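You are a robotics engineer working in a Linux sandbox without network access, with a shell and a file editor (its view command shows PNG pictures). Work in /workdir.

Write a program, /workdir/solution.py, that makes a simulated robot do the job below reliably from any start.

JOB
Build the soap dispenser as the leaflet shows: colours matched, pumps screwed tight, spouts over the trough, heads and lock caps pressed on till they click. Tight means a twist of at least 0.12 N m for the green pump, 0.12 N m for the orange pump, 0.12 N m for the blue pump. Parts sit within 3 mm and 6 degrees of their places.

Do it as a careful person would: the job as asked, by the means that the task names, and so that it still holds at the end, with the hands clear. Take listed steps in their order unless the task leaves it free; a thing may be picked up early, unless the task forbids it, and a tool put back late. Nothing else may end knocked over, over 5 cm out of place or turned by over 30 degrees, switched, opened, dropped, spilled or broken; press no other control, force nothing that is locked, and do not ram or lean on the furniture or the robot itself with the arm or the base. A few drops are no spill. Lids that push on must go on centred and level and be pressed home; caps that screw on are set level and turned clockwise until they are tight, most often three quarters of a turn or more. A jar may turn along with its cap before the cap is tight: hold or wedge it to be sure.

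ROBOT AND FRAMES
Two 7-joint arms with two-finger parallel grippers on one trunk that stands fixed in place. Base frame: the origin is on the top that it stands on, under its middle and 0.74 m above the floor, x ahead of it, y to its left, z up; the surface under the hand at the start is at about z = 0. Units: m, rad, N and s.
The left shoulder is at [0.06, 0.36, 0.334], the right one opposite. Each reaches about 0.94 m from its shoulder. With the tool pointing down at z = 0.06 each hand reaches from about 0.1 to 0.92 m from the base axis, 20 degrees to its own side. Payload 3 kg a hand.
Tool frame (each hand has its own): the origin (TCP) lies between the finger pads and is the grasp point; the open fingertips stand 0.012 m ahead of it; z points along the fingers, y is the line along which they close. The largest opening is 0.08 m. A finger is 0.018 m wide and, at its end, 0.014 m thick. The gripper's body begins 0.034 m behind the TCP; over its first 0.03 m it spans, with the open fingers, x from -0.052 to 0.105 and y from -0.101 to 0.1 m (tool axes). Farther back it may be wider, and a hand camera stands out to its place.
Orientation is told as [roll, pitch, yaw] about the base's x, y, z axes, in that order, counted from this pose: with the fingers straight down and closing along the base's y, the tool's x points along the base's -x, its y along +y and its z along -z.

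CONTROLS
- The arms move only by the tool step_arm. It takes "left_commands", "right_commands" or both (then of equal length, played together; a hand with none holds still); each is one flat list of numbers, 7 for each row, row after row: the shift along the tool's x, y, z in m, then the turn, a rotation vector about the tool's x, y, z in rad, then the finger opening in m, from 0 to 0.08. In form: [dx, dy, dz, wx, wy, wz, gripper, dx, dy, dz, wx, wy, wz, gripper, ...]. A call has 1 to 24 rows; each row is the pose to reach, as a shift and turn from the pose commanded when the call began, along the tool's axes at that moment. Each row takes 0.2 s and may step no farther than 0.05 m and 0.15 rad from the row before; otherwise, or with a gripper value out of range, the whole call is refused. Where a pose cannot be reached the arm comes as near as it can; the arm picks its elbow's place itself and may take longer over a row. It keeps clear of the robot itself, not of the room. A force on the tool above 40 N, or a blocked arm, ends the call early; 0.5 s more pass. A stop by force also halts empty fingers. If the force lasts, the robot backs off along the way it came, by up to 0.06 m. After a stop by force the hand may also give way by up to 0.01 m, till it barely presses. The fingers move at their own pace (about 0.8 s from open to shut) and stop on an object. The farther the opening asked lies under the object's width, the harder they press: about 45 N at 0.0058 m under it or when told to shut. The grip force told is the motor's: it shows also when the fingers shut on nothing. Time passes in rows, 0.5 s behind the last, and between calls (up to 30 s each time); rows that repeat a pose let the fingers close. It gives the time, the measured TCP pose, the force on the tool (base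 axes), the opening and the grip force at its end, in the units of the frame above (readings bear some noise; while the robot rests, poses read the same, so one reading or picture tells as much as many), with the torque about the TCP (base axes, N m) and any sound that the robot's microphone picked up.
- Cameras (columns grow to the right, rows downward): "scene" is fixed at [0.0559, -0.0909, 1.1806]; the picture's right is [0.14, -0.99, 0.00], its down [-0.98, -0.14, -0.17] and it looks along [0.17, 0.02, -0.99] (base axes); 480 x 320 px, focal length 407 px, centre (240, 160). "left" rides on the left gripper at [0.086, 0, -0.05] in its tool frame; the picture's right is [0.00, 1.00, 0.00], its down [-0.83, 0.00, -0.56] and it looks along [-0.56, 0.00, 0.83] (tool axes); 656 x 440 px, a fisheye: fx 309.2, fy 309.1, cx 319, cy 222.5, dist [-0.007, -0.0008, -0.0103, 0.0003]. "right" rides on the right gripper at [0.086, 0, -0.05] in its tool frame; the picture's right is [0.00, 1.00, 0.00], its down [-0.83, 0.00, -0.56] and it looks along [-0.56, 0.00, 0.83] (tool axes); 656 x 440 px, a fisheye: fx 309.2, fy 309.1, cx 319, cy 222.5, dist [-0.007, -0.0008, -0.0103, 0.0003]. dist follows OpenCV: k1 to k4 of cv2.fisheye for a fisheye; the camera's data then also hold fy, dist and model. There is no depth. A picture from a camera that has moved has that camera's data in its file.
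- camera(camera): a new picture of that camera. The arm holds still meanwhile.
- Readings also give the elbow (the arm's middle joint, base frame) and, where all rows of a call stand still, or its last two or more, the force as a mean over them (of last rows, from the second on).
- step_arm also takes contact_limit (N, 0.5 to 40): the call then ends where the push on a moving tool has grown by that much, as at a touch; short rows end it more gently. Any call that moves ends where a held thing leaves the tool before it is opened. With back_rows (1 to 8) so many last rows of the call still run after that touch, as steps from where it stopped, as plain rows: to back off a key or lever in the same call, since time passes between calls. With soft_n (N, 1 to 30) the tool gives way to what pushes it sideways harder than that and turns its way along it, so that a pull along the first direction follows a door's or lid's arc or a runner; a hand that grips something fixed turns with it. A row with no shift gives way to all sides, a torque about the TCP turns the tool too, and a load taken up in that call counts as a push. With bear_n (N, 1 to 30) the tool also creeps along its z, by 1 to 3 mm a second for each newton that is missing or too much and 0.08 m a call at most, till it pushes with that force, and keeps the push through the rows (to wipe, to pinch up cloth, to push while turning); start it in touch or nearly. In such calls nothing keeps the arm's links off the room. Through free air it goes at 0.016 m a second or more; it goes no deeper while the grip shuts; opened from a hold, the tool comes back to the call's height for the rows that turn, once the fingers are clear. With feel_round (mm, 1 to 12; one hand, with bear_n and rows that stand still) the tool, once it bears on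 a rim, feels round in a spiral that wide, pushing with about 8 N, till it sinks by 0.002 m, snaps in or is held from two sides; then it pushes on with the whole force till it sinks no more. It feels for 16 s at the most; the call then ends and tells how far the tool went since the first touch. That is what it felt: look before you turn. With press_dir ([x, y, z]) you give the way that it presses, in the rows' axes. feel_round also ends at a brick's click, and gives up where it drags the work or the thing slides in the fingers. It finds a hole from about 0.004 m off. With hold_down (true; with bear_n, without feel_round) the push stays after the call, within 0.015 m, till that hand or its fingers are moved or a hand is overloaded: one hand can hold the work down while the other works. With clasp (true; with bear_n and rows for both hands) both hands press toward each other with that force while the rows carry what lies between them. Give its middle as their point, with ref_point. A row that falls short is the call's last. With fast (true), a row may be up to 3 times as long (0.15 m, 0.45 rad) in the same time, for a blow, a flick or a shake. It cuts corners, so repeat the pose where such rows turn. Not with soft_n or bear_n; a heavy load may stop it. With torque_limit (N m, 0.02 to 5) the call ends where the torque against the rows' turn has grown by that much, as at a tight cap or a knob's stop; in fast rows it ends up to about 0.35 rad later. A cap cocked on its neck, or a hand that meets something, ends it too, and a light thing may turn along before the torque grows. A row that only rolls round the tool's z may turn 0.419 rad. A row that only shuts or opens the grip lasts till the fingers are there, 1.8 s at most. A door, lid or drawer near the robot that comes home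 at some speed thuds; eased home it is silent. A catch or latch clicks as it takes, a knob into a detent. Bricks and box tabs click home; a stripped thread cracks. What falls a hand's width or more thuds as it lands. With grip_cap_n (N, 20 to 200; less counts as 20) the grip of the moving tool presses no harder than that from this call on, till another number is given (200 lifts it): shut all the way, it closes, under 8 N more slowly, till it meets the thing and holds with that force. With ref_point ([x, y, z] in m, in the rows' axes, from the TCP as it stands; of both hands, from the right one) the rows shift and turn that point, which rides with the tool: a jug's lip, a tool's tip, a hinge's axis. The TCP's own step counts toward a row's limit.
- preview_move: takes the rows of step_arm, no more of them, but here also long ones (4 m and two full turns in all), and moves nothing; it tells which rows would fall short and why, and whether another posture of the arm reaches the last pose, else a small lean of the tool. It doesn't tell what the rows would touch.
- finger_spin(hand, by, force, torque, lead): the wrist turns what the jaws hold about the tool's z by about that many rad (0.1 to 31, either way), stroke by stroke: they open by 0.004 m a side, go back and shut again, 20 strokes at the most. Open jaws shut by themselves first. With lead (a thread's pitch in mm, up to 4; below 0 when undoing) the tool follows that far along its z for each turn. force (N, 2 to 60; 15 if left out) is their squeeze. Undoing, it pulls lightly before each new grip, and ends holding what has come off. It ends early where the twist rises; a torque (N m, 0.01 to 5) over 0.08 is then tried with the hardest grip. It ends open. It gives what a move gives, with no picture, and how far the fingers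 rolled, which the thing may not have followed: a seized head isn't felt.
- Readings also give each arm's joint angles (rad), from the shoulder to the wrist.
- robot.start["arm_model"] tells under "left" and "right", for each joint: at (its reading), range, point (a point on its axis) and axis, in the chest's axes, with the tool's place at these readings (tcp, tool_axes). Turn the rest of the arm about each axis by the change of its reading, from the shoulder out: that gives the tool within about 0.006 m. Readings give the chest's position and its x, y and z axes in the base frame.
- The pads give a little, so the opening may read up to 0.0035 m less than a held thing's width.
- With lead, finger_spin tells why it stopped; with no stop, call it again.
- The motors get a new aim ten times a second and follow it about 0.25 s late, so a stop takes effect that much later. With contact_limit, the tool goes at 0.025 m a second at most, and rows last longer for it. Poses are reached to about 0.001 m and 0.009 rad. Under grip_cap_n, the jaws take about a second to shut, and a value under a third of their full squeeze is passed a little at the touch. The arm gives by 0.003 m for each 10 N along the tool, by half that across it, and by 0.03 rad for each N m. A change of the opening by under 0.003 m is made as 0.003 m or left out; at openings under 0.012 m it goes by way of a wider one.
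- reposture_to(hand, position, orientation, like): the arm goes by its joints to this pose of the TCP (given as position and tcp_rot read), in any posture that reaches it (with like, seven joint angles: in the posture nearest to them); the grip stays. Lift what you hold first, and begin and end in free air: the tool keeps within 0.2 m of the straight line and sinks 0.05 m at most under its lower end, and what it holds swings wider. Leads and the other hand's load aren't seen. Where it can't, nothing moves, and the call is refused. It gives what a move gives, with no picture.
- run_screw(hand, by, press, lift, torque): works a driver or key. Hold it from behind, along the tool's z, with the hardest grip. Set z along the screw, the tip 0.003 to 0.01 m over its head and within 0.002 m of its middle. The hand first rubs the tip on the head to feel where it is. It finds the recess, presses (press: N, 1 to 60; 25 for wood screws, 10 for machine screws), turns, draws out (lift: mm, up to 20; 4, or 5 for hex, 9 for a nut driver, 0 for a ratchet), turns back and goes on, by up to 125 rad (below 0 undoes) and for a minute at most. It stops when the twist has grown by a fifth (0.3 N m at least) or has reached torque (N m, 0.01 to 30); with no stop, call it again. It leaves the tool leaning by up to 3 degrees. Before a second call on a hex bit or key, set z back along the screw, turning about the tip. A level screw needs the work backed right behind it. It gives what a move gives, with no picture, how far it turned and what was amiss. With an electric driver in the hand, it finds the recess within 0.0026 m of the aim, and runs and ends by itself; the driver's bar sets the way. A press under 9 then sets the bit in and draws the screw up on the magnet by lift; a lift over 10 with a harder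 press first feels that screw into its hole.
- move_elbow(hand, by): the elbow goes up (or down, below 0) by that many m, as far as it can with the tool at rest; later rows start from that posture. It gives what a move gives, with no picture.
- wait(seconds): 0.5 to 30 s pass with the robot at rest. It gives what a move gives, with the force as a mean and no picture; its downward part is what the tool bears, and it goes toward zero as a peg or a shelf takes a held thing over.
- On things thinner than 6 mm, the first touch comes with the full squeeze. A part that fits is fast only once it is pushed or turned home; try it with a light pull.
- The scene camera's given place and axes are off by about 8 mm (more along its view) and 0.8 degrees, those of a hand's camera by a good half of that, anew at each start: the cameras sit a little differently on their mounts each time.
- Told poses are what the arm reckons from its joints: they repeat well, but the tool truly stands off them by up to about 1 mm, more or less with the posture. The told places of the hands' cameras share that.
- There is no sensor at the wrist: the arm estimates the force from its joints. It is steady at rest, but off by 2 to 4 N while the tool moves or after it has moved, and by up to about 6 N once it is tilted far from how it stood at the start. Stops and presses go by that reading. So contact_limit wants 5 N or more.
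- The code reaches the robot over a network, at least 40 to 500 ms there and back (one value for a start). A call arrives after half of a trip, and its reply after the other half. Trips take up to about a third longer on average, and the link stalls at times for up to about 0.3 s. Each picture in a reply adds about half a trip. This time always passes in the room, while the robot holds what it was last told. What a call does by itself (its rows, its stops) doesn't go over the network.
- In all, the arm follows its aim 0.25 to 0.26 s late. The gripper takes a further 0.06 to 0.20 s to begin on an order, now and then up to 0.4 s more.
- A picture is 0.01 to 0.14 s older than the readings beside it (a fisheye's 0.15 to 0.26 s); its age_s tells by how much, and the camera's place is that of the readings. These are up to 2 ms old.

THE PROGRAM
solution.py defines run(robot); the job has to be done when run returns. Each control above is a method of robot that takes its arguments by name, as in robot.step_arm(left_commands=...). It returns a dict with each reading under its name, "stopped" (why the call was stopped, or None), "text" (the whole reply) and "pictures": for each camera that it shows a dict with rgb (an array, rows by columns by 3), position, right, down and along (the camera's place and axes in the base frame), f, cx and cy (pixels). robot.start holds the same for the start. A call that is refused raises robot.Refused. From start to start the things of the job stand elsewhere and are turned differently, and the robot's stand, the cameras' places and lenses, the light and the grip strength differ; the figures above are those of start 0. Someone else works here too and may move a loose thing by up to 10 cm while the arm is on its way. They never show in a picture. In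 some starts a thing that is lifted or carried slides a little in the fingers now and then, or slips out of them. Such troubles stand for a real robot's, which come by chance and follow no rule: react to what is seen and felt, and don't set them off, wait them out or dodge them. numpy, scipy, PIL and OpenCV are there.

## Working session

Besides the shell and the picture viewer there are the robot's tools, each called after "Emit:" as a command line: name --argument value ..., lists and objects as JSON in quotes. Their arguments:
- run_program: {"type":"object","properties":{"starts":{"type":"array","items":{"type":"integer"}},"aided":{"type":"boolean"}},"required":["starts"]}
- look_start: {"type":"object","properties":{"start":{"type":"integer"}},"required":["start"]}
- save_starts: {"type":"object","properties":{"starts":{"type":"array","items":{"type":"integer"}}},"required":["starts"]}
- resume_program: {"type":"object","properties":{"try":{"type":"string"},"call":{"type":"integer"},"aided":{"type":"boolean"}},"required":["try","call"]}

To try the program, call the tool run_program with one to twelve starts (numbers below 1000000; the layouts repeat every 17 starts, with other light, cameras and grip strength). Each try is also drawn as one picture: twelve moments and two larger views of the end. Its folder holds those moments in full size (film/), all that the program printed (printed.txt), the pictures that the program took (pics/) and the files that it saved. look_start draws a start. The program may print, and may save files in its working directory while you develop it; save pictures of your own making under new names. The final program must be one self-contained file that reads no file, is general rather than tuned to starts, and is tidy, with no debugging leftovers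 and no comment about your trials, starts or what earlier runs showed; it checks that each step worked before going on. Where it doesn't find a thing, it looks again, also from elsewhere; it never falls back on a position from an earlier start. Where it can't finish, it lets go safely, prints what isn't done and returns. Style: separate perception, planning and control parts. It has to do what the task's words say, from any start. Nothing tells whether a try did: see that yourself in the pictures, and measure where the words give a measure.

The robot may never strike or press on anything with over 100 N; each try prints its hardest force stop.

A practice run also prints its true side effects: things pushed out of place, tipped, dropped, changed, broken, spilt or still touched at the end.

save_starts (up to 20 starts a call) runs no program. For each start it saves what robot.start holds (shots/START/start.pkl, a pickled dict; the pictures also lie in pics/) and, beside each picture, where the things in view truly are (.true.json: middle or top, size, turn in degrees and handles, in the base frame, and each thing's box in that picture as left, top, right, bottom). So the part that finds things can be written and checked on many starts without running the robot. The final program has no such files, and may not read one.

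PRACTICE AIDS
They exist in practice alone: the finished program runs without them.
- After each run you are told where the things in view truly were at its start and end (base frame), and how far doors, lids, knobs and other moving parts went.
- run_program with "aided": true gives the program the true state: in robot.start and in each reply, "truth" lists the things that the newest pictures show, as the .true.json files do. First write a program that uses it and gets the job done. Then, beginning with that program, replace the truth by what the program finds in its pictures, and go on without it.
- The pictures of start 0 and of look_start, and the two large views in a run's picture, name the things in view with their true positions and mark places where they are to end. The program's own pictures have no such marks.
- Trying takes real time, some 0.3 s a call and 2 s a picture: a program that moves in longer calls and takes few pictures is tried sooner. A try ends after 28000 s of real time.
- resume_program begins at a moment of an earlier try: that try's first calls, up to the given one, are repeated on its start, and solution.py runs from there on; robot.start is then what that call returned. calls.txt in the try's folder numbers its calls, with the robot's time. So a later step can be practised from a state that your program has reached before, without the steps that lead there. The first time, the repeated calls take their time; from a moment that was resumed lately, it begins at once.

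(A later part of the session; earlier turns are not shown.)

Emit:
run_program --starts '[63,64,65,66,67,68,69,70,71,72,73,74]' --aided true

```text
start 63: the program ran to its end; ended at 1913 s after 1059 calls; force stops 0; side effects: none; picture: runs/038_start63/film.png
truly, at the start (base frame, m): dispenser stand middle [0.28, -0.239, 0.054], turned -85.0 degrees; green square bottle middle [0.254, -0.053, 0.051], turned 15.0 degrees; green name plate middle [0.083, -0.098, 0.022], turned -99.0 degrees; orange square bottle middle [0.395, 0.16, 0.051], turned -103.0 degrees; orange name plate middle [0.093, -0.029, 0.022], turned -99.0 degrees; blue square bottle middle [0.302, 0.187, 0.051], turned -36.0 degrees; blue name plate middle [0.104, 0.04, 0.022], turned -99.0 degrees; lock bar middle [0.424, -0.221, 0.015], turned -95.0 degrees; drip trough middle [0.486, 0.036, 0.009], turned -101.0 degrees; green pump middle [0.369, -0.576, 0.076], turned -94.0 degrees; green pump head middle [0.128, -0.19, 0.01], turned 173.0 degrees; orange pump middle [0.378, -0.436, 0.076], turned -94.0 degrees; orange pump head middle [0.476, -0.511, 0.01], turned 141.0 degrees; blue pump middle [0.374, -0.506, 0.076], turned -94.0 degrees; blue pump head middle [0.361, -0.707, 0.01], turned -172.0 degrees; lock cap middle [0.461, -0.381, 0.01], turned -127.0 degrees
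truly, at the end (base frame, m): dispenser stand middle [0.28, -0.239, 0.054], turned -85.0 degrees; green square bottle middle [0.301, -0.172, 0.061], turned -176.0 degrees; green name plate middle [0.265, -0.174, 0.026], turned -86.0 degrees; orange square bottle middle [0.306, -0.237, 0.061], turned -177.0 degrees; orange name plate middle [0.271, -0.241, 0.026], turned -85.0 degrees; blue square bottle middle [0.312, -0.303, 0.061], turned 94.0 degrees; blue name plate middle [0.276, -0.305, 0.026], turned -85.0 degrees; lock bar middle [0.307, -0.238, 0.095], turned -85.0 degrees; drip trough middle [0.244, -0.243, 0.019], turned 95.0 degrees; green pump middle [0.301, -0.172, 0.086], turned -14.0 degrees; green pump head middle [0.281, -0.174, 0.136], turned -85.0 degrees; orange pump middle [0.306, -0.237, 0.086], turned -105.0 degrees; orange pump head middle [0.286, -0.239, 0.136], turned -85.0 degrees; blue pump middle [0.312, -0.303, 0.086], turned -60.0 degrees; blue pump head middle [0.292, -0.305, 0.136], turned -85.0 degrees; lock cap middle [0.316, -0.35, 0.108], turned -107.0 degrees
blue name plate: the blue name plate did not stay as it was put
blue bottle: the blue bottle did not stay as it was put
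lock bar: the lock bar is not where it was
the dispenser is built

start 64: the program ran to its end; ended at 1942 s after 1116 calls; force stops 1, the hardest at 40 N; side effects: none; picture: runs/038_start64/film.png
truly, at the start (base frame, m): dispenser stand middle [0.294, 0.168, 0.054], turned -88.0 degrees; green square bottle middle [0.447, 0.514, 0.051], turned 83.0 degrees; green name plate middle [0.218, 0.394, 0.022], turned -92.0 degrees; orange square bottle middle [0.382, 0.438, 0.051], turned 113.0 degrees; orange name plate middle [0.221, 0.464, 0.022], turned -92.0 degrees; blue name plate middle [0.223, 0.534, 0.022], turned -92.0 degrees; lock bar middle [0.456, 0.214, 0.015], turned -96.0 degrees; drip trough middle [0.334, 0.648, 0.009], turned 88.0 degrees; green pump middle [0.359, -0.242, 0.076], turned -87.0 degrees; green pump head middle [0.481, -0.156, 0.01], turned 10.0 degrees; orange pump middle [0.351, -0.102, 0.076], turned -87.0 degrees; orange pump head middle [0.323, -0.322, 0.01], turned 78.0 degrees; blue pump middle [0.355, -0.172, 0.076], turned -87.0 degrees; blue pump head middle [0.167, -0.014, 0.01], turned 135.0 degrees; lock cap middle [0.185, 0.208, 0.01], turned -41.0 degrees; lock cap middle [0.068, 0.061, 0.01], turned 171.0 degrees
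truly, at the end (base frame, m): dispenser stand middle [0.294, 0.168, 0.054], turned -88.0 degrees; green square bottle middle [0.318, 0.234, 0.061], turned -88.0 degrees; green name plate middle [0.281, 0.234, 0.026], turned -88.0 degrees; orange square bottle middle [0.321, 0.169, 0.061], turned 2.0 degrees; orange name plate middle [0.284, 0.168, 0.026], turned 92.0 degrees; blue square bottle middle [0.322, 0.102, 0.061], turned -178.0 degrees; blue name plate middle [0.286, 0.101, 0.026], turned -88.0 degrees; lock bar middle [0.32, 0.168, 0.095], turned -88.0 degrees; drip trough middle [0.258, 0.166, 0.019], turned 92.0 degrees; green pump middle [0.318, 0.234, 0.086], turned -100.0 degrees; green pump head middle [0.298, 0.234, 0.136], turned -89.0 degrees; orange pump middle [0.321, 0.169, 0.086], turned -100.0 degrees; orange pump head middle [0.301, 0.168, 0.136], turned -89.0 degrees; blue pump middle [0.322, 0.102, 0.086], turned -85.0 degrees; blue pump head middle [0.302, 0.101, 0.136], turned -88.0 degrees; lock cap middle [0.324, 0.056, 0.108], turned -6.0 degrees
orange name plate: the orange name plate did not stay as it was put
trough: the stand is not where it was
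trough: the stand is not where it was
the dispenser is built

start 65: the program ran to its end; ended at 1781 s after 991 calls; force stops 0; side effects: none; picture: runs/038_start65/film.png
truly, at the start (base frame, m): dispenser stand middle [0.309, 0.141, 0.054], turned -93.0 degrees; green square bottle middle [0.441, 0.487, 0.051], turned -52.0 degrees; green name plate middle [0.209, 0.395, 0.022], turned -96.0 degrees; orange square bottle middle [0.145, 0.208, 0.051], turned 110.0 degrees; orange name plate middle [0.216, 0.465, 0.022], turned -96.0 degrees; blue square bottle middle [0.514, 0.568, 0.051], turned -119.0 degrees; blue name plate middle [0.223, 0.534, 0.022], turned -96.0 degrees; lock bar middle [0.435, 0.157, 0.015], turned -94.0 degrees; drip trough middle [0.391, 0.35, 0.009], turned -5.0 degrees; green pump middle [0.395, -0.213, 0.076], turned -90.0 degrees; green pump head middle [0.489, -0.184, 0.01], turned -179.0 degrees; orange pump middle [0.394, -0.073, 0.076], turned -90.0 degrees; orange pump head middle [0.2, -0.068, 0.01], turned -78.0 degrees; blue pump middle [0.394, -0.143, 0.076], turned -90.0 degrees; blue pump head middle [0.178, 0.103, 0.01], turned 138.0 degrees; lock cap middle [0.323, -0.12, 0.01], turned 110.0 degrees
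truly, at the end (base frame, m): dispenser stand middle [0.309, 0.141, 0.054], turned -93.0 degrees; green square bottle middle [0.338, 0.206, 0.061], turned 177.0 degrees; green name plate middle [0.301, 0.207, 0.026], turned 87.0 degrees; orange square bottle middle [0.335, 0.139, 0.061], turned 87.0 degrees; orange name plate middle [0.299, 0.141, 0.026], turned 87.0 degrees; blue square bottle middle [0.592, 0.546, 0.023], turned -98.0 degrees; blue name plate middle [0.295, 0.076, 0.026], turned -93.0 degrees; lock bar middle [0.578, -0.338, 0.003], turned -135.0 degrees; drip trough middle [0.272, 0.142, 0.019], turned -93.0 degrees; green pump middle [0.395, -0.213, 0.076], turned -90.0 degrees; green pump head middle [0.489, -0.184, 0.01], turned -179.0 degrees; orange pump middle [0.394, -0.073, 0.076], turned -90.0 degrees; orange pump head middle [0.2, -0.068, 0.01], turned -78.0 degrees; blue pump middle [0.394, -0.143, 0.076], turned -90.0 degrees; blue pump head middle [0.178, 0.103, 0.01], turned 138.0 degrees; lock cap middle [0.323, -0.12, 0.01], turned 110.0 degrees
orange name plate: the orange name plate did not stay as it was put
blue bottle: the blue bottle has slipped out of the fingers
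blue bottle: no hand can get at it
blue bottle: no hand can get at it
blue bottle: no hand can get at it
blue bottle: no hand can get at it
blue bottle: no hand can get at it
blue bottle: no hand can get at it
blue bottle: no hand can get at it
blue bottle: no hand can get at it
blue bottle: no hand can get at it
blue bottle: no hand can get at it
blue bottle: no hand can get at it
not done: blue bottle, lock bar, lock cap, lock cap, green pump, orange pump, blue pump, green pump head, orange pump head, blue pump head

start 66: the program ran to its end; ended at 2305 s after 1411 calls; force stops 1, the hardest at 40 N; side effects: none; picture: runs/038_start66/film.png
truly, at the start (base frame, m): dispenser stand middle [0.305, -0.179, 0.054], turned -101.0 degrees; green square bottle middle [0.12, 0.196, 0.051], turned 162.0 degrees; green name plate middle [0.233, 0.09, 0.022], turned -91.0 degrees; orange square bottle middle [0.463, 0.204, 0.051], turned -127.0 degrees; orange name plate middle [0.235, 0.16, 0.022], turned -91.0 degrees; blue square bottle middle [0.413, 0.286, 0.051], turned -70.0 degrees; blue name plate middle [0.236, 0.23, 0.022], turned -91.0 degrees; lock bar middle [0.467, -0.083, 0.015], turned -89.0 degrees; drip trough middle [0.312, 0.134, 0.009], turned 99.0 degrees; green pump middle [0.356, -0.555, 0.076], turned -94.0 degrees; green pump head middle [0.12, -0.497, 0.01], turned 19.0 degrees; orange pump middle [0.365, -0.415, 0.076], turned -94.0 degrees; orange pump head middle [0.493, -0.312, 0.01], turned -134.0 degrees; blue pump middle [0.36, -0.485, 0.076], turned -94.0 degrees; blue pump head middle [0.099, -0.117, 0.01], turned -46.0 degrees; lock cap middle [0.225, -0.006, 0.01], turned -63.0 degrees
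truly, at the end (base frame, m): dispenser stand middle [0.304, -0.178, 0.054], turned -101.0 degrees; green square bottle middle [0.343, -0.118, 0.061], turned -102.0 degrees; green name plate middle [0.307, -0.112, 0.026], turned -101.0 degrees; orange square bottle middle [0.33, -0.183, 0.061], turned 168.0 degrees; orange name plate middle [0.294, -0.177, 0.026], turned -101.0 degrees; blue square bottle middle [0.317, -0.249, 0.061], turned 168.0 degrees; blue name plate middle [0.282, -0.241, 0.026], turned -101.0 degrees; lock bar middle [0.33, -0.184, 0.095], turned -101.0 degrees; drip trough middle [0.267, -0.172, 0.019], turned 79.0 degrees; green pump middle [0.343, -0.118, 0.086], turned -16.0 degrees; green pump head middle [0.323, -0.115, 0.136], turned -101.0 degrees; orange pump middle [0.33, -0.183, 0.086], turned -85.0 degrees; orange pump head middle [0.31, -0.18, 0.136], turned -100.0 degrees; blue pump middle [0.317, -0.249, 0.086], turned -15.0 degrees; blue pump head middle [0.297, -0.245, 0.136], turned -100.0 degrees; lock cap middle [0.352, -0.073, 0.108], turned -63.0 degrees
green name plate: the green name plate has slipped out of the fingers
trough: the trough did not stay as it was put
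trough: the trough did not stay as it was put
trough: no hand can get at it
trough: no hand can get at it
trough: the stand is not where it was
blue pump head: the blue pump head has slipped out of the fingers
the dispenser is built

start 67: the program ran to its end; ended at 1840 s after 1016 calls; force stops 1, the hardest at 40 N; side effects: none; picture: runs/038_start67/film.png
truly, at the start (base frame, m): dispenser stand middle [0.33, 0.25, 0.054], turned -95.0 degrees; green square bottle middle [0.295, 0.683, 0.051], turned 65.0 degrees; orange square bottle middle [0.403, 0.635, 0.051], turned 99.0 degrees; orange name plate middle [0.134, 0.556, 0.022], turned -122.0 degrees; blue square bottle middle [0.576, 0.564, 0.051], turned -42.0 degrees; blue name plate middle [0.171, 0.615, 0.022], turned -122.0 degrees; lock bar middle [0.457, 0.247, 0.015], turned -93.0 degrees; drip trough middle [0.41, 0.494, 0.009], turned -59.0 degrees; green pump middle [0.349, -0.083, 0.076], turned -94.0 degrees; green pump head middle [0.49, -0.009, 0.01], turned -157.0 degrees; orange pump middle [0.359, 0.056, 0.076], turned -94.0 degrees; orange pump head middle [0.157, 0.122, 0.01], turned -25.0 degrees; blue pump middle [0.354, -0.013, 0.076], turned -94.0 degrees; blue pump head middle [0.173, 0.262, 0.01], turned -160.0 degrees; lock cap middle [0.113, 0.218, 0.01], turned 2.0 degrees; lock cap middle [0.214, 0.332, 0.01], turned 7.0 degrees
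truly, at the end (base frame, m): dispenser stand middle [0.33, 0.25, 0.054], turned -95.0 degrees; green square bottle middle [0.362, 0.314, 0.061], turned -95.0 degrees; green name plate middle [0.326, 0.316, 0.026], turned 85.0 degrees; orange square bottle middle [0.356, 0.248, 0.061], turned -5.0 degrees; orange name plate middle [0.32, 0.251, 0.026], turned 85.0 degrees; blue square bottle middle [0.351, 0.182, 0.061], turned -95.0 degrees; blue name plate middle [0.315, 0.185, 0.026], turned 85.0 degrees; lock bar middle [0.357, 0.248, 0.095], turned 85.0 degrees; drip trough middle [0.293, 0.252, 0.019], turned 86.0 degrees; green pump middle [0.362, 0.314, 0.086], turned -114.0 degrees; green pump head middle [0.342, 0.316, 0.136], turned -95.0 degrees; orange pump middle [0.356, 0.248, 0.086], turned -129.0 degrees; orange pump head middle [0.336, 0.25, 0.136], turned -95.0 degrees; blue pump middle [0.351, 0.182, 0.086], turned -129.0 degrees; blue pump head middle [0.331, 0.184, 0.136], turned -96.0 degrees; lock cap middle [0.365, 0.36, 0.108], turned -47.0 degrees
trough: the trough did not stay as it was put
lock bar: it does not go into its seat
the dispenser is built

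start 68: the program ran to its end; ended at 1698 s after 1005 calls; force stops 1, the hardest at 40 N; side effects: none; picture: runs/038_start68/film.png
truly, at the start (base frame, m): dispenser stand middle [0.287, -0.115, 0.054], turned -98.0 degrees; green square bottle middle [0.342, 0.374, 0.051], turned -97.0 degrees; green name plate middle [0.235, 0.123, 0.022], turned -103.0 degrees; orange square bottle middle [0.157, 0.097, 0.051], turned 57.0 degrees; orange name plate middle [0.251, 0.191, 0.022], turned -103.0 degrees; blue square bottle middle [0.544, 0.278, 0.051], turned 27.0 degrees; blue name plate middle [0.267, 0.259, 0.022], turned -103.0 degrees; lock bar middle [0.42, -0.141, 0.015], turned -87.0 degrees; drip trough middle [0.419, 0.169, 0.009], turned -95.0 degrees; green pump middle [0.377, -0.501, 0.076], turned -84.0 degrees; green pump head middle [0.209, -0.626, 0.01], turned -15.0 degrees; orange pump middle [0.362, -0.362, 0.076], turned -84.0 degrees; orange pump head middle [0.466, -0.326, 0.01], turned 48.0 degrees; blue pump middle [0.369, -0.431, 0.076], turned -84.0 degrees; blue pump head middle [0.193, -0.505, 0.009], turned -110.0 degrees; lock cap middle [0.261, 0.046, 0.01], turned 110.0 degrees
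truly, at the end (base frame, m): dispenser stand middle [0.288, -0.113, 0.054], turned -98.0 degrees; green square bottle middle [0.323, -0.051, 0.061], turned 82.0 degrees; green name plate middle [0.287, -0.046, 0.026], turned 82.0 degrees; orange square bottle middle [0.315, -0.118, 0.061], turned 82.0 degrees; orange name plate middle [0.279, -0.112, 0.026], turned 81.0 degrees; blue square bottle middle [0.305, -0.182, 0.061], turned -8.0 degrees; blue name plate middle [0.269, -0.177, 0.026], turned 81.0 degrees; lock bar middle [0.314, -0.117, 0.095], turned -98.0 degrees; drip trough middle [0.251, -0.107, 0.019], turned -98.0 degrees; green pump middle [0.323, -0.051, 0.086], turned 13.0 degrees; green pump head middle [0.303, -0.048, 0.136], turned -98.0 degrees; orange pump middle [0.315, -0.118, 0.086], turned -92.0 degrees; orange pump head middle [0.295, -0.115, 0.136], turned -99.0 degrees; blue pump middle [0.305, -0.182, 0.086], turned -77.0 degrees; blue pump head middle [0.286, -0.178, 0.136], turned -102.0 degrees; lock cap middle [0.298, -0.229, 0.108], turned -14.0 degrees
trough: the trough did not stay as it was put
the dispenser is built

start 69: the program ran to its end; ended at 2093 s after 1043 calls; force stops 0; side effects: none; picture: runs/038_start69/film.png
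truly, at the start (base frame, m): dispenser stand middle [0.262, 0.3, 0.054], turned -90.0 degrees; green square bottle middle [0.29, 0.499, 0.051], turned -82.0 degrees; green name plate middle [0.159, 0.501, 0.022], turned -88.0 degrees; orange square bottle middle [0.067, 0.619, 0.051], turned 82.0 degrees; orange name plate middle [0.158, 0.571, 0.022], turned -88.0 degrees; blue square bottle middle [0.334, 0.579, 0.051], turned -34.0 degrees; blue name plate middle [0.156, 0.641, 0.022], turned -88.0 degrees; lock bar middle [0.404, 0.255, 0.015], turned -94.0 degrees; drip trough middle [0.227, 0.612, 0.009], turned 94.0 degrees; green pump middle [0.309, -0.079, 0.076], turned -97.0 degrees; green pump head middle [0.026, 0.176, 0.01], turned 179.0 degrees; orange pump middle [0.327, 0.06, 0.076], turned -97.0 degrees; orange pump head middle [0.151, 0.123, 0.01], turned -7.0 degrees; blue pump middle [0.318, -0.009, 0.076], turned -97.0 degrees; blue pump head middle [0.456, -0.018, 0.01], turned -132.0 degrees; lock cap middle [0.398, 0.455, 0.01], turned -175.0 degrees
truly, at the end (base frame, m): dispenser stand middle [0.262, 0.3, 0.054], turned -90.0 degrees; green square bottle middle [0.29, 0.499, 0.051], turned -82.0 degrees; green name plate middle [0.251, 0.367, 0.026], turned -90.0 degrees; orange square bottle middle [0.067, 0.619, 0.051], turned 82.0 degrees; orange name plate middle [0.289, -0.259, 0.002], turned -89.0 degrees; blue square bottle middle [0.334, 0.579, 0.051], turned -34.0 degrees; blue name plate middle [0.155, 0.641, 0.022], turned -89.0 degrees; lock bar middle [0.54, -0.18, 0.003], turned -134.0 degrees; drip trough middle [0.227, 0.612, 0.009], turned 94.0 degrees; green pump middle [0.309, -0.079, 0.076], turned -97.0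 degrees; green pump head middle [0.026, 0.176, 0.01], turned 179.0 degrees; orange pump middle [0.327, 0.06, 0.076], turned -97.0 degrees; orange pump head middle [0.151, 0.123, 0.01], turned -7.0 degrees; blue pump middle [0.318, -0.009, 0.076], turned -97.0 degrees; blue pump head middle [0.456, -0.018, 0.01], turned -132.0 degrees; lock cap middle [0.398, 0.455, 0.01], turned -175.0 degrees
green name plate: the left arm finds no free path
a view is left out: the left arm finds no free path
orange name plate: the orange name plate did not stay as it was put
orange name plate: no hand can get at it
orange name plate: the orange name plate did not stay as it was put
orange name plate: the fingers missed it
orange name plate: the orange name plate is not where it was
orange name plate: the orange name plate is not where it was
orange name plate: the orange name plate is not where it was
orange name plate: the orange name plate is not where it was
orange name plate: the orange name plate is not where it was
orange name plate: the orange name plate is not where it was
orange name plate: the orange name plate is not where it was
orange name plate: the orange name plate is not where it was
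not done: orange name plate, blue name plate, trough, green bottle, orange bottle, blue bottle, lock bar, lock cap, lock cap, green pump, orange pump, blue pump, green pump head, orange pump head, blue pump head

start 70: the program ran to its end; ended at 1759 s after 950 calls; force stops 0; side effects: none; picture: runs/038_start70/film.png
truly, at the start (base frame, m): dispenser stand middle [0.318, -0.077, 0.054], turned -96.0 degrees; green square bottle middle [0.096, 0.217, 0.051], turned 135.0 degrees; green name plate middle [0.239, 0.191, 0.022], turned -85.0 degrees; orange square bottle middle [0.391, 0.297, 0.051], turned -91.0 degrees; orange name plate middle [0.233, 0.261, 0.022], turned -85.0 degrees; blue square bottle middle [0.44, 0.411, 0.051], turned 47.0 degrees; blue name plate middle [0.227, 0.331, 0.022], turned -85.0 degrees; lock bar middle [0.453, -0.013, 0.015], turned -98.0 degrees; drip trough middle [0.318, 0.19, 0.009], turned -95.0 degrees; green pump middle [0.351, -0.428, 0.076], turned -94.0 degrees; green pump head middle [0.239, -0.399, 0.01], turned 174.0 degrees; orange pump middle [0.36, -0.288, 0.076], turned -94.0 degrees; orange pump head middle [0.216, -0.201, 0.01], turned -178.0 degrees; blue pump middle [0.356, -0.358, 0.076], turned -94.0 degrees; blue pump head middle [0.475, -0.247, 0.01], turned 147.0 degrees; lock cap middle [0.176, -0.058, 0.01], turned -42.0 degrees
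truly, at the end (base frame, m): dispenser stand middle [0.318, -0.076, 0.054], turned -96.0 degrees; green square bottle middle [0.351, -0.013, 0.061], turned 83.0 degrees; green name plate middle [0.315, -0.009, 0.026], turned -96.0 degrees; orange square bottle middle [0.345, -0.08, 0.061], turned -96.0 degrees; orange name plate middle [0.309, -0.075, 0.026], turned -96.0 degrees; blue square bottle middle [0.338, -0.146, 0.061], turned -6.0 degrees; blue name plate middle [0.301, -0.141, 0.026], turned 84.0 degrees; lock bar middle [0.344, -0.08, 0.095], turned -96.0 degrees; drip trough middle [0.281, -0.072, 0.019], turned -96.0 degrees; green pump middle [0.351, -0.013, 0.086], turned -25.0 degrees; green pump head middle [0.331, -0.011, 0.137], turned -95.0 degrees; orange pump middle [0.345, -0.08, 0.086], turned -99.0 degrees; orange pump head middle [0.325, -0.078, 0.136], turned -95.0 degrees; blue pump middle [0.338, -0.146, 0.086], turned -99.0 degrees; blue pump head middle [0.318, -0.143, 0.136], turned -96.0 degrees; lock cap middle [0.356, 0.033, 0.108], turned -161.0 degrees
green pump head: the green pump head is not where it was
the dispenser is built

start 71: the program ran to its end; ended at 2334 s after 1354 calls; force stops 0; side effects: none; picture: runs/038_start71/film.png
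truly, at the start (base frame, m): dispenser stand middle [0.282, -0.279, 0.054], turned -93.0 degrees; green square bottle middle [0.531, 0.056, 0.051], turned -139.0 degrees; green name plate middle [0.115, -0.149, 0.022], turned -93.0 degrees; orange square bottle middle [0.361, -0.089, 0.051], turned 174.0 degrees; blue square bottle middle [0.358, 0.2, 0.051], turned -36.0 degrees; lock bar middle [0.441, -0.24, 0.015], turned -93.0 degrees; drip trough middle [0.273, -0.006, 0.009], turned -86.0 degrees; green pump middle [0.413, -0.576, 0.076], turned -88.0 degrees; green pump head middle [0.154, -0.658, 0.01], turned 154.0 degrees; orange pump middle [0.408, -0.436, 0.076], turned -88.0 degrees; orange pump head middle [0.189, -0.58, 0.01], turned 87.0 degrees; blue pump middle [0.411, -0.506, 0.076], turned -88.0 degrees; blue pump head middle [0.139, -0.465, 0.01], turned -23.0 degrees; lock cap middle [0.337, 0.01, 0.01], turned 163.0 degrees; lock cap middle [0.184, -0.335, 0.01], turned -33.0 degrees; pump rest middle [0.411, -0.506, 0.045], turned -88.0 degrees
truly, at the end (base frame, m): dispenser stand middle [0.281, -0.278, 0.054], turned -93.0 degrees; green square bottle middle [0.311, -0.214, 0.061], turned -93.0 degrees; green name plate middle [0.275, -0.211, 0.026], turned -93.0 degrees; orange square bottle middle [0.308, -0.279, 0.061], turned 177.0 degrees; orange name plate middle [0.271, -0.278, 0.026], turned -93.0 degrees; blue square bottle middle [0.304, -0.345, 0.061], turned 87.0 degrees; blue name plate middle [0.267, -0.343, 0.026], turned -93.0 degrees; lock bar middle [0.307, -0.278, 0.095], turned -93.0 degrees; drip trough middle [0.244, -0.275, 0.019], turned 87.0 degrees; green pump middle [0.311, -0.214, 0.086], turned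 -19.0 degrees; green pump head middle [0.291, -0.213, 0.136], turned -93.0 degrees; orange pump middle [0.308, -0.279, 0.086], turned -91.0 degrees; orange pump head middle [0.287, -0.278, 0.137], turned -93.0 degrees; blue pump middle [0.304, -0.345, 0.086], turned -61.0 degrees; blue pump head middle [0.284, -0.344, 0.136], turned -93.0 degrees; lock cap middle [0.3, -0.392, 0.108], turned -81.0 degrees
orange name plate: the orange name plate did not stay as it was put
blue name plate: the blue name plate did not stay as it was put
blue name plate: the fingers missed it
blue name plate: the right arm finds no free path
trough: the trough did not stay as it was put
trough: the trough did not stay as it was put
the dispenser is built

start 72: the program ran to its end; ended at 1637 s after 978 calls; force stops 3, the hardest at 40 N; side effects: none; picture: runs/038_start72/film.png
truly, at the start (base frame, m): dispenser stand middle [0.333, -0.12, 0.054], turned 87.0 degrees; green square bottle middle [0.441, 0.12, 0.051], turned -21.0 degrees; green name plate middle [0.279, 0.116, 0.022], turned -71.0 degrees; orange square bottle middle [0.152, -0.136, 0.051], turned -18.0 degrees; orange name plate middle [0.256, 0.182, 0.022], turned -71.0 degrees; blue square bottle middle [0.17, -0.013, 0.051], turned -176.0 degrees; blue name plate middle [0.233, 0.248, 0.022], turned -71.0 degrees; lock bar middle [0.476, -0.129, 0.015], turned -95.0 degrees; drip trough middle [0.368, 0.199, 0.009], turned -86.0 degrees; green pump middle [0.42, -0.498, 0.076], turned -128.0 degrees; green pump head middle [0.231, -0.307, 0.01], turned -102.0 degrees; orange pump middle [0.506, -0.387, 0.076], turned -128.0 degrees; orange pump head middle [0.283, -0.596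, 0.01], turned 100.0 degrees; blue pump middle [0.463, -0.443, 0.076], turned -128.0 degrees; blue pump head middle [0.417, -0.637, 0.01], turned 106.0 degrees; lock cap middle [0.131, -0.243, 0.01], turned -62.0 degrees
truly, at the end (base frame, m): dispenser stand middle [0.333, -0.12, 0.054], turned 87.0 degrees; green square bottle middle [0.304, -0.184, 0.061], turned -93.0 degrees; green name plate middle [0.34, -0.187, 0.026], turned -93.0 degrees; orange square bottle middle [0.308, -0.119, 0.061], turned -3.0 degrees; orange name plate middle [0.342, -0.121, 0.026], turned -93.0 degrees; blue square bottle middle [0.311, -0.052, 0.061], turned -93.0 degrees; blue name plate middle [0.346, -0.054, 0.026], turned -93.0 degrees; lock bar middle [0.308, -0.118, 0.095], turned -93.0 degrees; drip trough middle [0.37, -0.121, 0.019], turned 87.0 degrees; green pump middle [0.304, -0.184, 0.086], turned -41.0 degrees; green pump head middle [0.324, -0.185, 0.136], turned 88.0 degrees; orange pump middle [0.308, -0.119, 0.086], turned -70.0 degrees; orange pump head middle [0.328, -0.12, 0.136], turned 88.0 degrees; blue pump middle [0.311, -0.052, 0.086], turned 34.0 degrees; blue pump head middle [0.331, -0.053, 0.136], turned 87.0 degrees; lock cap middle [0.313, -0.006, 0.108], turned -155.0 degrees
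orange name plate: the orange name plate did not stay as it was put
trough: the stand is not where it was
orange pump head: the orange pump head is not where it was
the dispenser is built

start 73: the program ran to its end; ended at 4170 s after 2117 calls; force stops 0; side effects: none; picture: runs/038_start73/film.png
truly, at the start (base frame, m): dispenser stand middle [0.204, -0.088, 0.054], turned -61.0 degrees; green square bottle middle [0.391, 0.218, 0.051], turned 84.0 degrees; green name plate middle [0.21, 0.159, 0.022], turned -91.0 degrees; orange square bottle middle [0.348, 0.117, 0.051], turned 59.0 degrees; orange name plate middle [0.21, 0.229, 0.022], turned -91.0 degrees; blue square bottle middle [0.511, 0.249, 0.051], turned 176.0 degrees; blue name plate middle [0.211, 0.299, 0.022], turned -91.0 degrees; lock bar middle [0.427, -0.059, 0.015], turned -72.0 degrees; drip trough middle [0.275, 0.33, 0.009], turned -92.0 degrees; green pump middle [0.384, -0.428, 0.076], turned -84.0 degrees; green pump head middle [0.228, -0.413, 0.018], turned 7.0 degrees; orange pump middle [0.369, -0.289, 0.076], turned -84.0 degrees; orange pump head middle [0.377, -0.51, 0.01], turned 82.0 degrees; blue pump middle [0.376, -0.359, 0.076], turned -84.0 degrees; blue pump head middle [0.487, -0.315, 0.01], turned -133.0 degrees; lock cap middle [0.395, -0.215, 0.01], turned 32.0 degrees
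truly, at the end (base frame, m): dispenser stand middle [0.203, -0.085, 0.054], turned -60.0 degrees; green square bottle middle [0.193, -0.015, 0.061], turned 29.0 degrees; green name plate middle [0.163, -0.031, 0.026], turned 120.0 degrees; orange square bottle middle [0.226, -0.072, 0.061], turned 29.0 degrees; orange name plate middle [0.195, -0.091, 0.026], turned 120.0 degrees; blue square bottle middle [0.258, -0.13, 0.061], turned 120.0 degrees; blue name plate middle [0.227, -0.148, 0.026], turned 120.0 degrees; lock bar middle [0.226, -0.073, 0.095], turned -60.0 degrees; drip trough middle [0.171, -0.103, 0.019], turned 120.0 degrees; green pump middle [0.193, -0.015, 0.086], turned -71.0 degrees; green pump head middle [0.176, -0.024, 0.136], turned -61.0 degrees; orange pump middle [0.226, -0.072, 0.086], turned -115.0 degrees; orange pump head middle [0.209, -0.082, 0.136], turned -59.0 degrees; blue pump middle [0.258, -0.13, 0.086], turned -54.0 degrees; blue pump head middle [0.182, -0.17, 0.021], turned 86.0 degrees; lock cap middle [0.17, 0.026, 0.108], turned -72.0 degrees
trough: the trough did not stay as it was put
lock bar: it does not go into its seat
lock bar: the lock bar has slipped out of the fingers
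lock cap: the lock cap is not where it was
orange pump: the stand is not where it was
blue pump head: the blue pump head has slipped out of the fingers
blue pump head: it does not go into its seat
blue pump head: it does not go into its seat
a view is left out: the right arm finds no free path
blue pump head: the blue pump head did not stay as it was put
blue pump head: the blue pump head is not where it was
blue pump head: the blue pump head is not where it was
blue pump head: the blue pump head is not where it was
blue pump head: no hand can get at it
blue pump head: the blue pump head is not where it was
blue pump head: the blue pump head is not where it was
blue pump head: the blue pump head is not where it was
blue pump head: the blue pump head is not where it was
not done: blue pump head

start 74: the program ran to its end; ended at 1844 s after 983 calls; force stops 0; side effects: none; picture: runs/038_start74/film.png
truly, at the start (base frame, m): dispenser stand middle [0.324, 0.302, 0.054], turned -96.0 degrees; green square bottle middle [0.262, 0.508, 0.051], turned -171.0 degrees; green name plate middle [0.233, 0.627, 0.022], turned -93.0 degrees; orange square bottle middle [0.377, 0.571, 0.051], turned 98.0 degrees; orange name plate middle [0.236, 0.697, 0.022], turned -93.0 degrees; blue square bottle middle [0.445, 0.621, 0.051], turned -174.0 degrees; blue name plate middle [0.239, 0.766, 0.022], turned -93.0 degrees; lock bar middle [0.477, 0.299, 0.015], turned -93.0 degrees; drip trough middle [0.315, 0.659, 0.009], turned -88.0 degrees; green pump middle [0.385, -0.038, 0.076], turned -83.0 degrees; green pump head middle [0.563, 0.035, 0.01], turned -71.0 degrees; orange pump middle [0.369, 0.101, 0.076], turned -83.0 degrees; orange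 pump head middle [0.13, 0.064, 0.01], turned 45.0 degrees; blue pump middle [0.377, 0.032, 0.076], turned -83.0 degrees; blue pump head middle [0.256, -0.104, 0.01], turned -76.0 degrees; lock cap middle [0.436, 0.491, 0.01], turned -122.0 degrees
truly, at the end (base frame, m): dispenser stand middle [0.325, 0.302, 0.054], turned -96.0 degrees; green square bottle middle [0.358, 0.365, 0.061], turned -96.0 degrees; green name plate middle [0.322, 0.369, 0.026], turned 84.0 degrees; orange square bottle middle [0.351, 0.3, 0.061], turned -6.0 degrees; orange name plate middle [0.315, 0.304, 0.026], turned -96.0 degrees; blue square bottle middle [0.345, 0.234, 0.061], turned 84.0 degrees; blue name plate middle [0.308, 0.238, 0.026], turned -96.0 degrees; lock bar middle [0.351, 0.3, 0.095], turned -96.0 degrees; drip trough middle [0.289, 0.305, 0.019], turned -96.0 degrees; green pump middle [0.358, 0.365, 0.086], turned -134.0 degrees; green pump head middle [0.338, 0.367, 0.136], turned -96.0 degrees; orange pump middle [0.351, 0.3, 0.086], turned -30.0 degrees; orange pump head middle [0.33, 0.302, 0.136], turned -95.0 degrees; blue pump middle [0.345, 0.234, 0.086], turned -135.0 degrees; blue pump head middle [0.325, 0.236, 0.136], turned -96.0 degrees; lock cap middle [0.339, 0.187, 0.109], turned -172.0 degrees
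green name plate: the green name plate did not stay as it was put
lock cap: the lock cap is not where it was
the dispenser is built
```

```bash
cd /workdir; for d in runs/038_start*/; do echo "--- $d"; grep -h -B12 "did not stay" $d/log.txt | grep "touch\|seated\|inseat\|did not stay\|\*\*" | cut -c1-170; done
```

```text
--- runs/038_start63/
   touch [-0.4 -0.5 4.2|-0.1 0.1 0.1] short=0.004
   seated [-0.4 -0.5 4.2|-0.1 0.1 0.1] fast=False
   inseat v60 blue name plate False [0.2 0.1 -2.8|-0.6 0.4 -0.0] 0.66/273 T[0.3, -0.9, -0.2] yaw0.4 tilt0/0
!! blue name plate: the blue name plate did not stay as it was put
   touch [-0.4 -0.1 -0.3|-0.1 0.2 -0.2] short=0
   seated [-0.4 -0.1 -0.3|-0.1 0.2 -0.2] fast=False
   inseat v100 blue bottle False [-0.9 -0.0 2.7|-0.1 -0.7 0.0] 0.68/172 T[-0.7, -0.2, -0.2] yaw0.1 tilt0/0
!! blue bottle: the blue bottle did not stay as it was put
--- runs/038_start64/
   touch [-0.2 -0.0 4.5|-0.2 0.1 -0.0] short=0.004
   seated [-0.2 -0.0 4.5|-0.2 0.1 -0.0] fast=False
   inseat v53 orange name plate False [-0.0 -0.2 -5.4|1.0 -0.1 0.1] 0.75/257 T[0.1, -0.7, -0.2] yaw0.8 tilt1/0
!! orange name plate: the orange name plate did not stay as it was put
--- runs/038_start65/
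   touch [0.1 -0.3 4.0|0.0 -0.1 0.2] short=0.004
   seated [0.1 -0.3 4.0|0.0 -0.1 0.2] fast=False
   inseat v53 orange name plate False [0.1 -0.0 -4.8|0.7 0.5 -0.0] 0.66/291 T[-0.1, -0.4, -0.2] yaw0.1 tilt0/0
!! orange name plate: the orange name plate did not stay as it was put
--- runs/038_start66/
   touch [0.4 0.5 -0.0|-0.1 -0.1 0.0] short=0
   seated [0.4 0.5 -0.0|-0.1 -0.1 0.0] fast=False
   inseat v83 trough False [0.3 -0.8 1.3|-1.2 -0.7 -0.1] 0.66/809 T[-0.4, -1.2, 0.3] yaw0.2 tilt0/0
!! trough: the trough did not stay as it was put
   touch [0.5 0.7 3.8|0.3 0.0 -0.1] short=0
   seated [1.0 -0.6 1.8|0.9 -0.5 -0.6] fast=False
   inseat v108 trough False [1.4 -0.5 1.7|-0.0 -1.0 -0.0] 0.55/813 T[-0.4, -1.4, 2.3] yaw-0.3 tilt1/0
!! trough: the trough did not stay as it was put
--- runs/038_start67/
   touch [-0.3 0.3 2.8|0.2 0.0 -0.2] short=0
   seated [-1.7 1.0 1.3|0.1 -0.3 0.1] fast=False
   inseat v69 trough False [-1.9 0.6 1.5|-1.1 0.9 0.2] 0.96/810 T[-1.1, 0.5, 2.3] yaw-0.2 tilt1/0
!! trough: the trough did not stay as it was put
--- runs/038_start68/
   touch [0.9 0.9 4.0|0.0 -0.0 0.2] short=0
   seated [-0.3 3.4 -0.6|-0.1 0.1 -0.5] fast=False
   inseat v67 trough False [-1.0 3.5 -0.1|-0.5 0.3 -0.3] 0.83/814 T[-1.1, 3.5, 0.3] yaw-0.3 tilt0/0
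!! trough: the trough did not stay as it was put
--- runs/038_start69/
   touch [0.4 -0.4 8.9|-0.1 0.1 -0.1] short=0
   seated [-2.5 -7.7 0.7|-1.0 0.3 -0.4] fast=False
   inseat v59 orange name plate False [-0.3 -0.0 -7.8|-1.4 2.0 0.1] 0.44/232 T[-0.8, -15.2, -8.2] yaw3.1 tilt112/0
!! orange name plate: the orange name plate did not stay as it was put
!! orange name plate: the orange name plate did not stay as it was put
--- runs/038_start70/
--- runs/038_start71/
   touch [0.6 -1.1 4.7|0.1 -0.0 -0.0] short=0.004
   seated [0.6 -1.1 4.7|0.1 -0.0 -0.0] fast=False
   inseat v60 orange name plate False [-1.0 0.3 -2.7|4.3 -2.5 -0.1] 0.61/298 T[-1.5, -3.3, -0.2] yaw0.5 tilt4/0
!! orange name plate: the orange name plate did not stay as it was put
!! blue name plate: the blue name plate did not stay as it was put
   touch [0.3 0.6 3.5|-0.1 -0.2 0.2] short=0
   seated [0.6 1.9 -0.7|0.8 0.1 0.1] fast=False
   inseat v146 trough False [0.3 -0.5 -0.5|-12.3 0.3 0.2] 0.45/715 T[0.2, 1.7, 0.3] yaw0.9 tilt0/0
!! trough: the trough did not stay as it was put
   touch [0.4 0.3 4.4|-0.0 0.0 -0.3] short=0
   seated [-1.1 1.0 0.6|0.3 -0.3 -0.3] fast=False
   inseat v170 trough False [-1.8 0.1 -3.9|-0.7 0.2 -0.1] 0.69/784 T[-1.7, 1.7, 0.3] yaw-0.4 tilt0/0
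!! trough: the trough did not stay as it was put
--- runs/038_start72/
   touch [0.0 0.0 4.7|0.0 0.0 0.2] short=0.004
   seated [0.0 0.0 4.7|0.0 0.0 0.2] fast=False
   inseat v48 orange name plate False [-0.5 0.4 -5.1|0.9 2.0 -0.3] 0.53/306 T[0.6, -0.4, -0.2] yaw0.2 tilt0/0
!! orange name plate: the orange name plate did not stay as it was put
--- runs/038_start73/
   touch [-0.7 -0.0 -0.1|0.1 -0.0 0.3] short=0
   seated [-0.7 -0.0 -0.1|0.1 -0.0 0.3] fast=False
   inseat v62 trough False [-1.1 0.5 2.0|2.3 0.2 0.2] 0.73/807 T[-0.7, 0.1, 0.3] yaw0.8 tilt0/0
!! trough: the trough did not stay as it was put
   touch [-1.0 -0.6 9.6|-0.1 -0.0 -0.2] short=0
   seated [-1.1 0.8 8.1|0.1 0.1 -0.2] fast=False
   inseat v270 blue pump head False [-0.7 0.1 2.8|0.3 -24.4 -0.0] 0.20/175 T[-2.9, -65.5, -116.0] yaw146.2 tilt24/0
!! blue pump head: the blue pump head did not stay as it was put
--- runs/038_start74/
   touch [0.0 0.1 3.9|-0.1 0.0 0.1] short=0.004
   seated [0.0 0.1 3.9|-0.1 0.0 0.1] fast=False
   inseat v41 green name plate False [0.4 -0.2 -6.0|-0.2 0.5 -0.0] 0.76/263 T[1.2, 0.1, -0.2] yaw0.1 tilt0/0
!! green name plate: the green name plate did not stay as it was put
```

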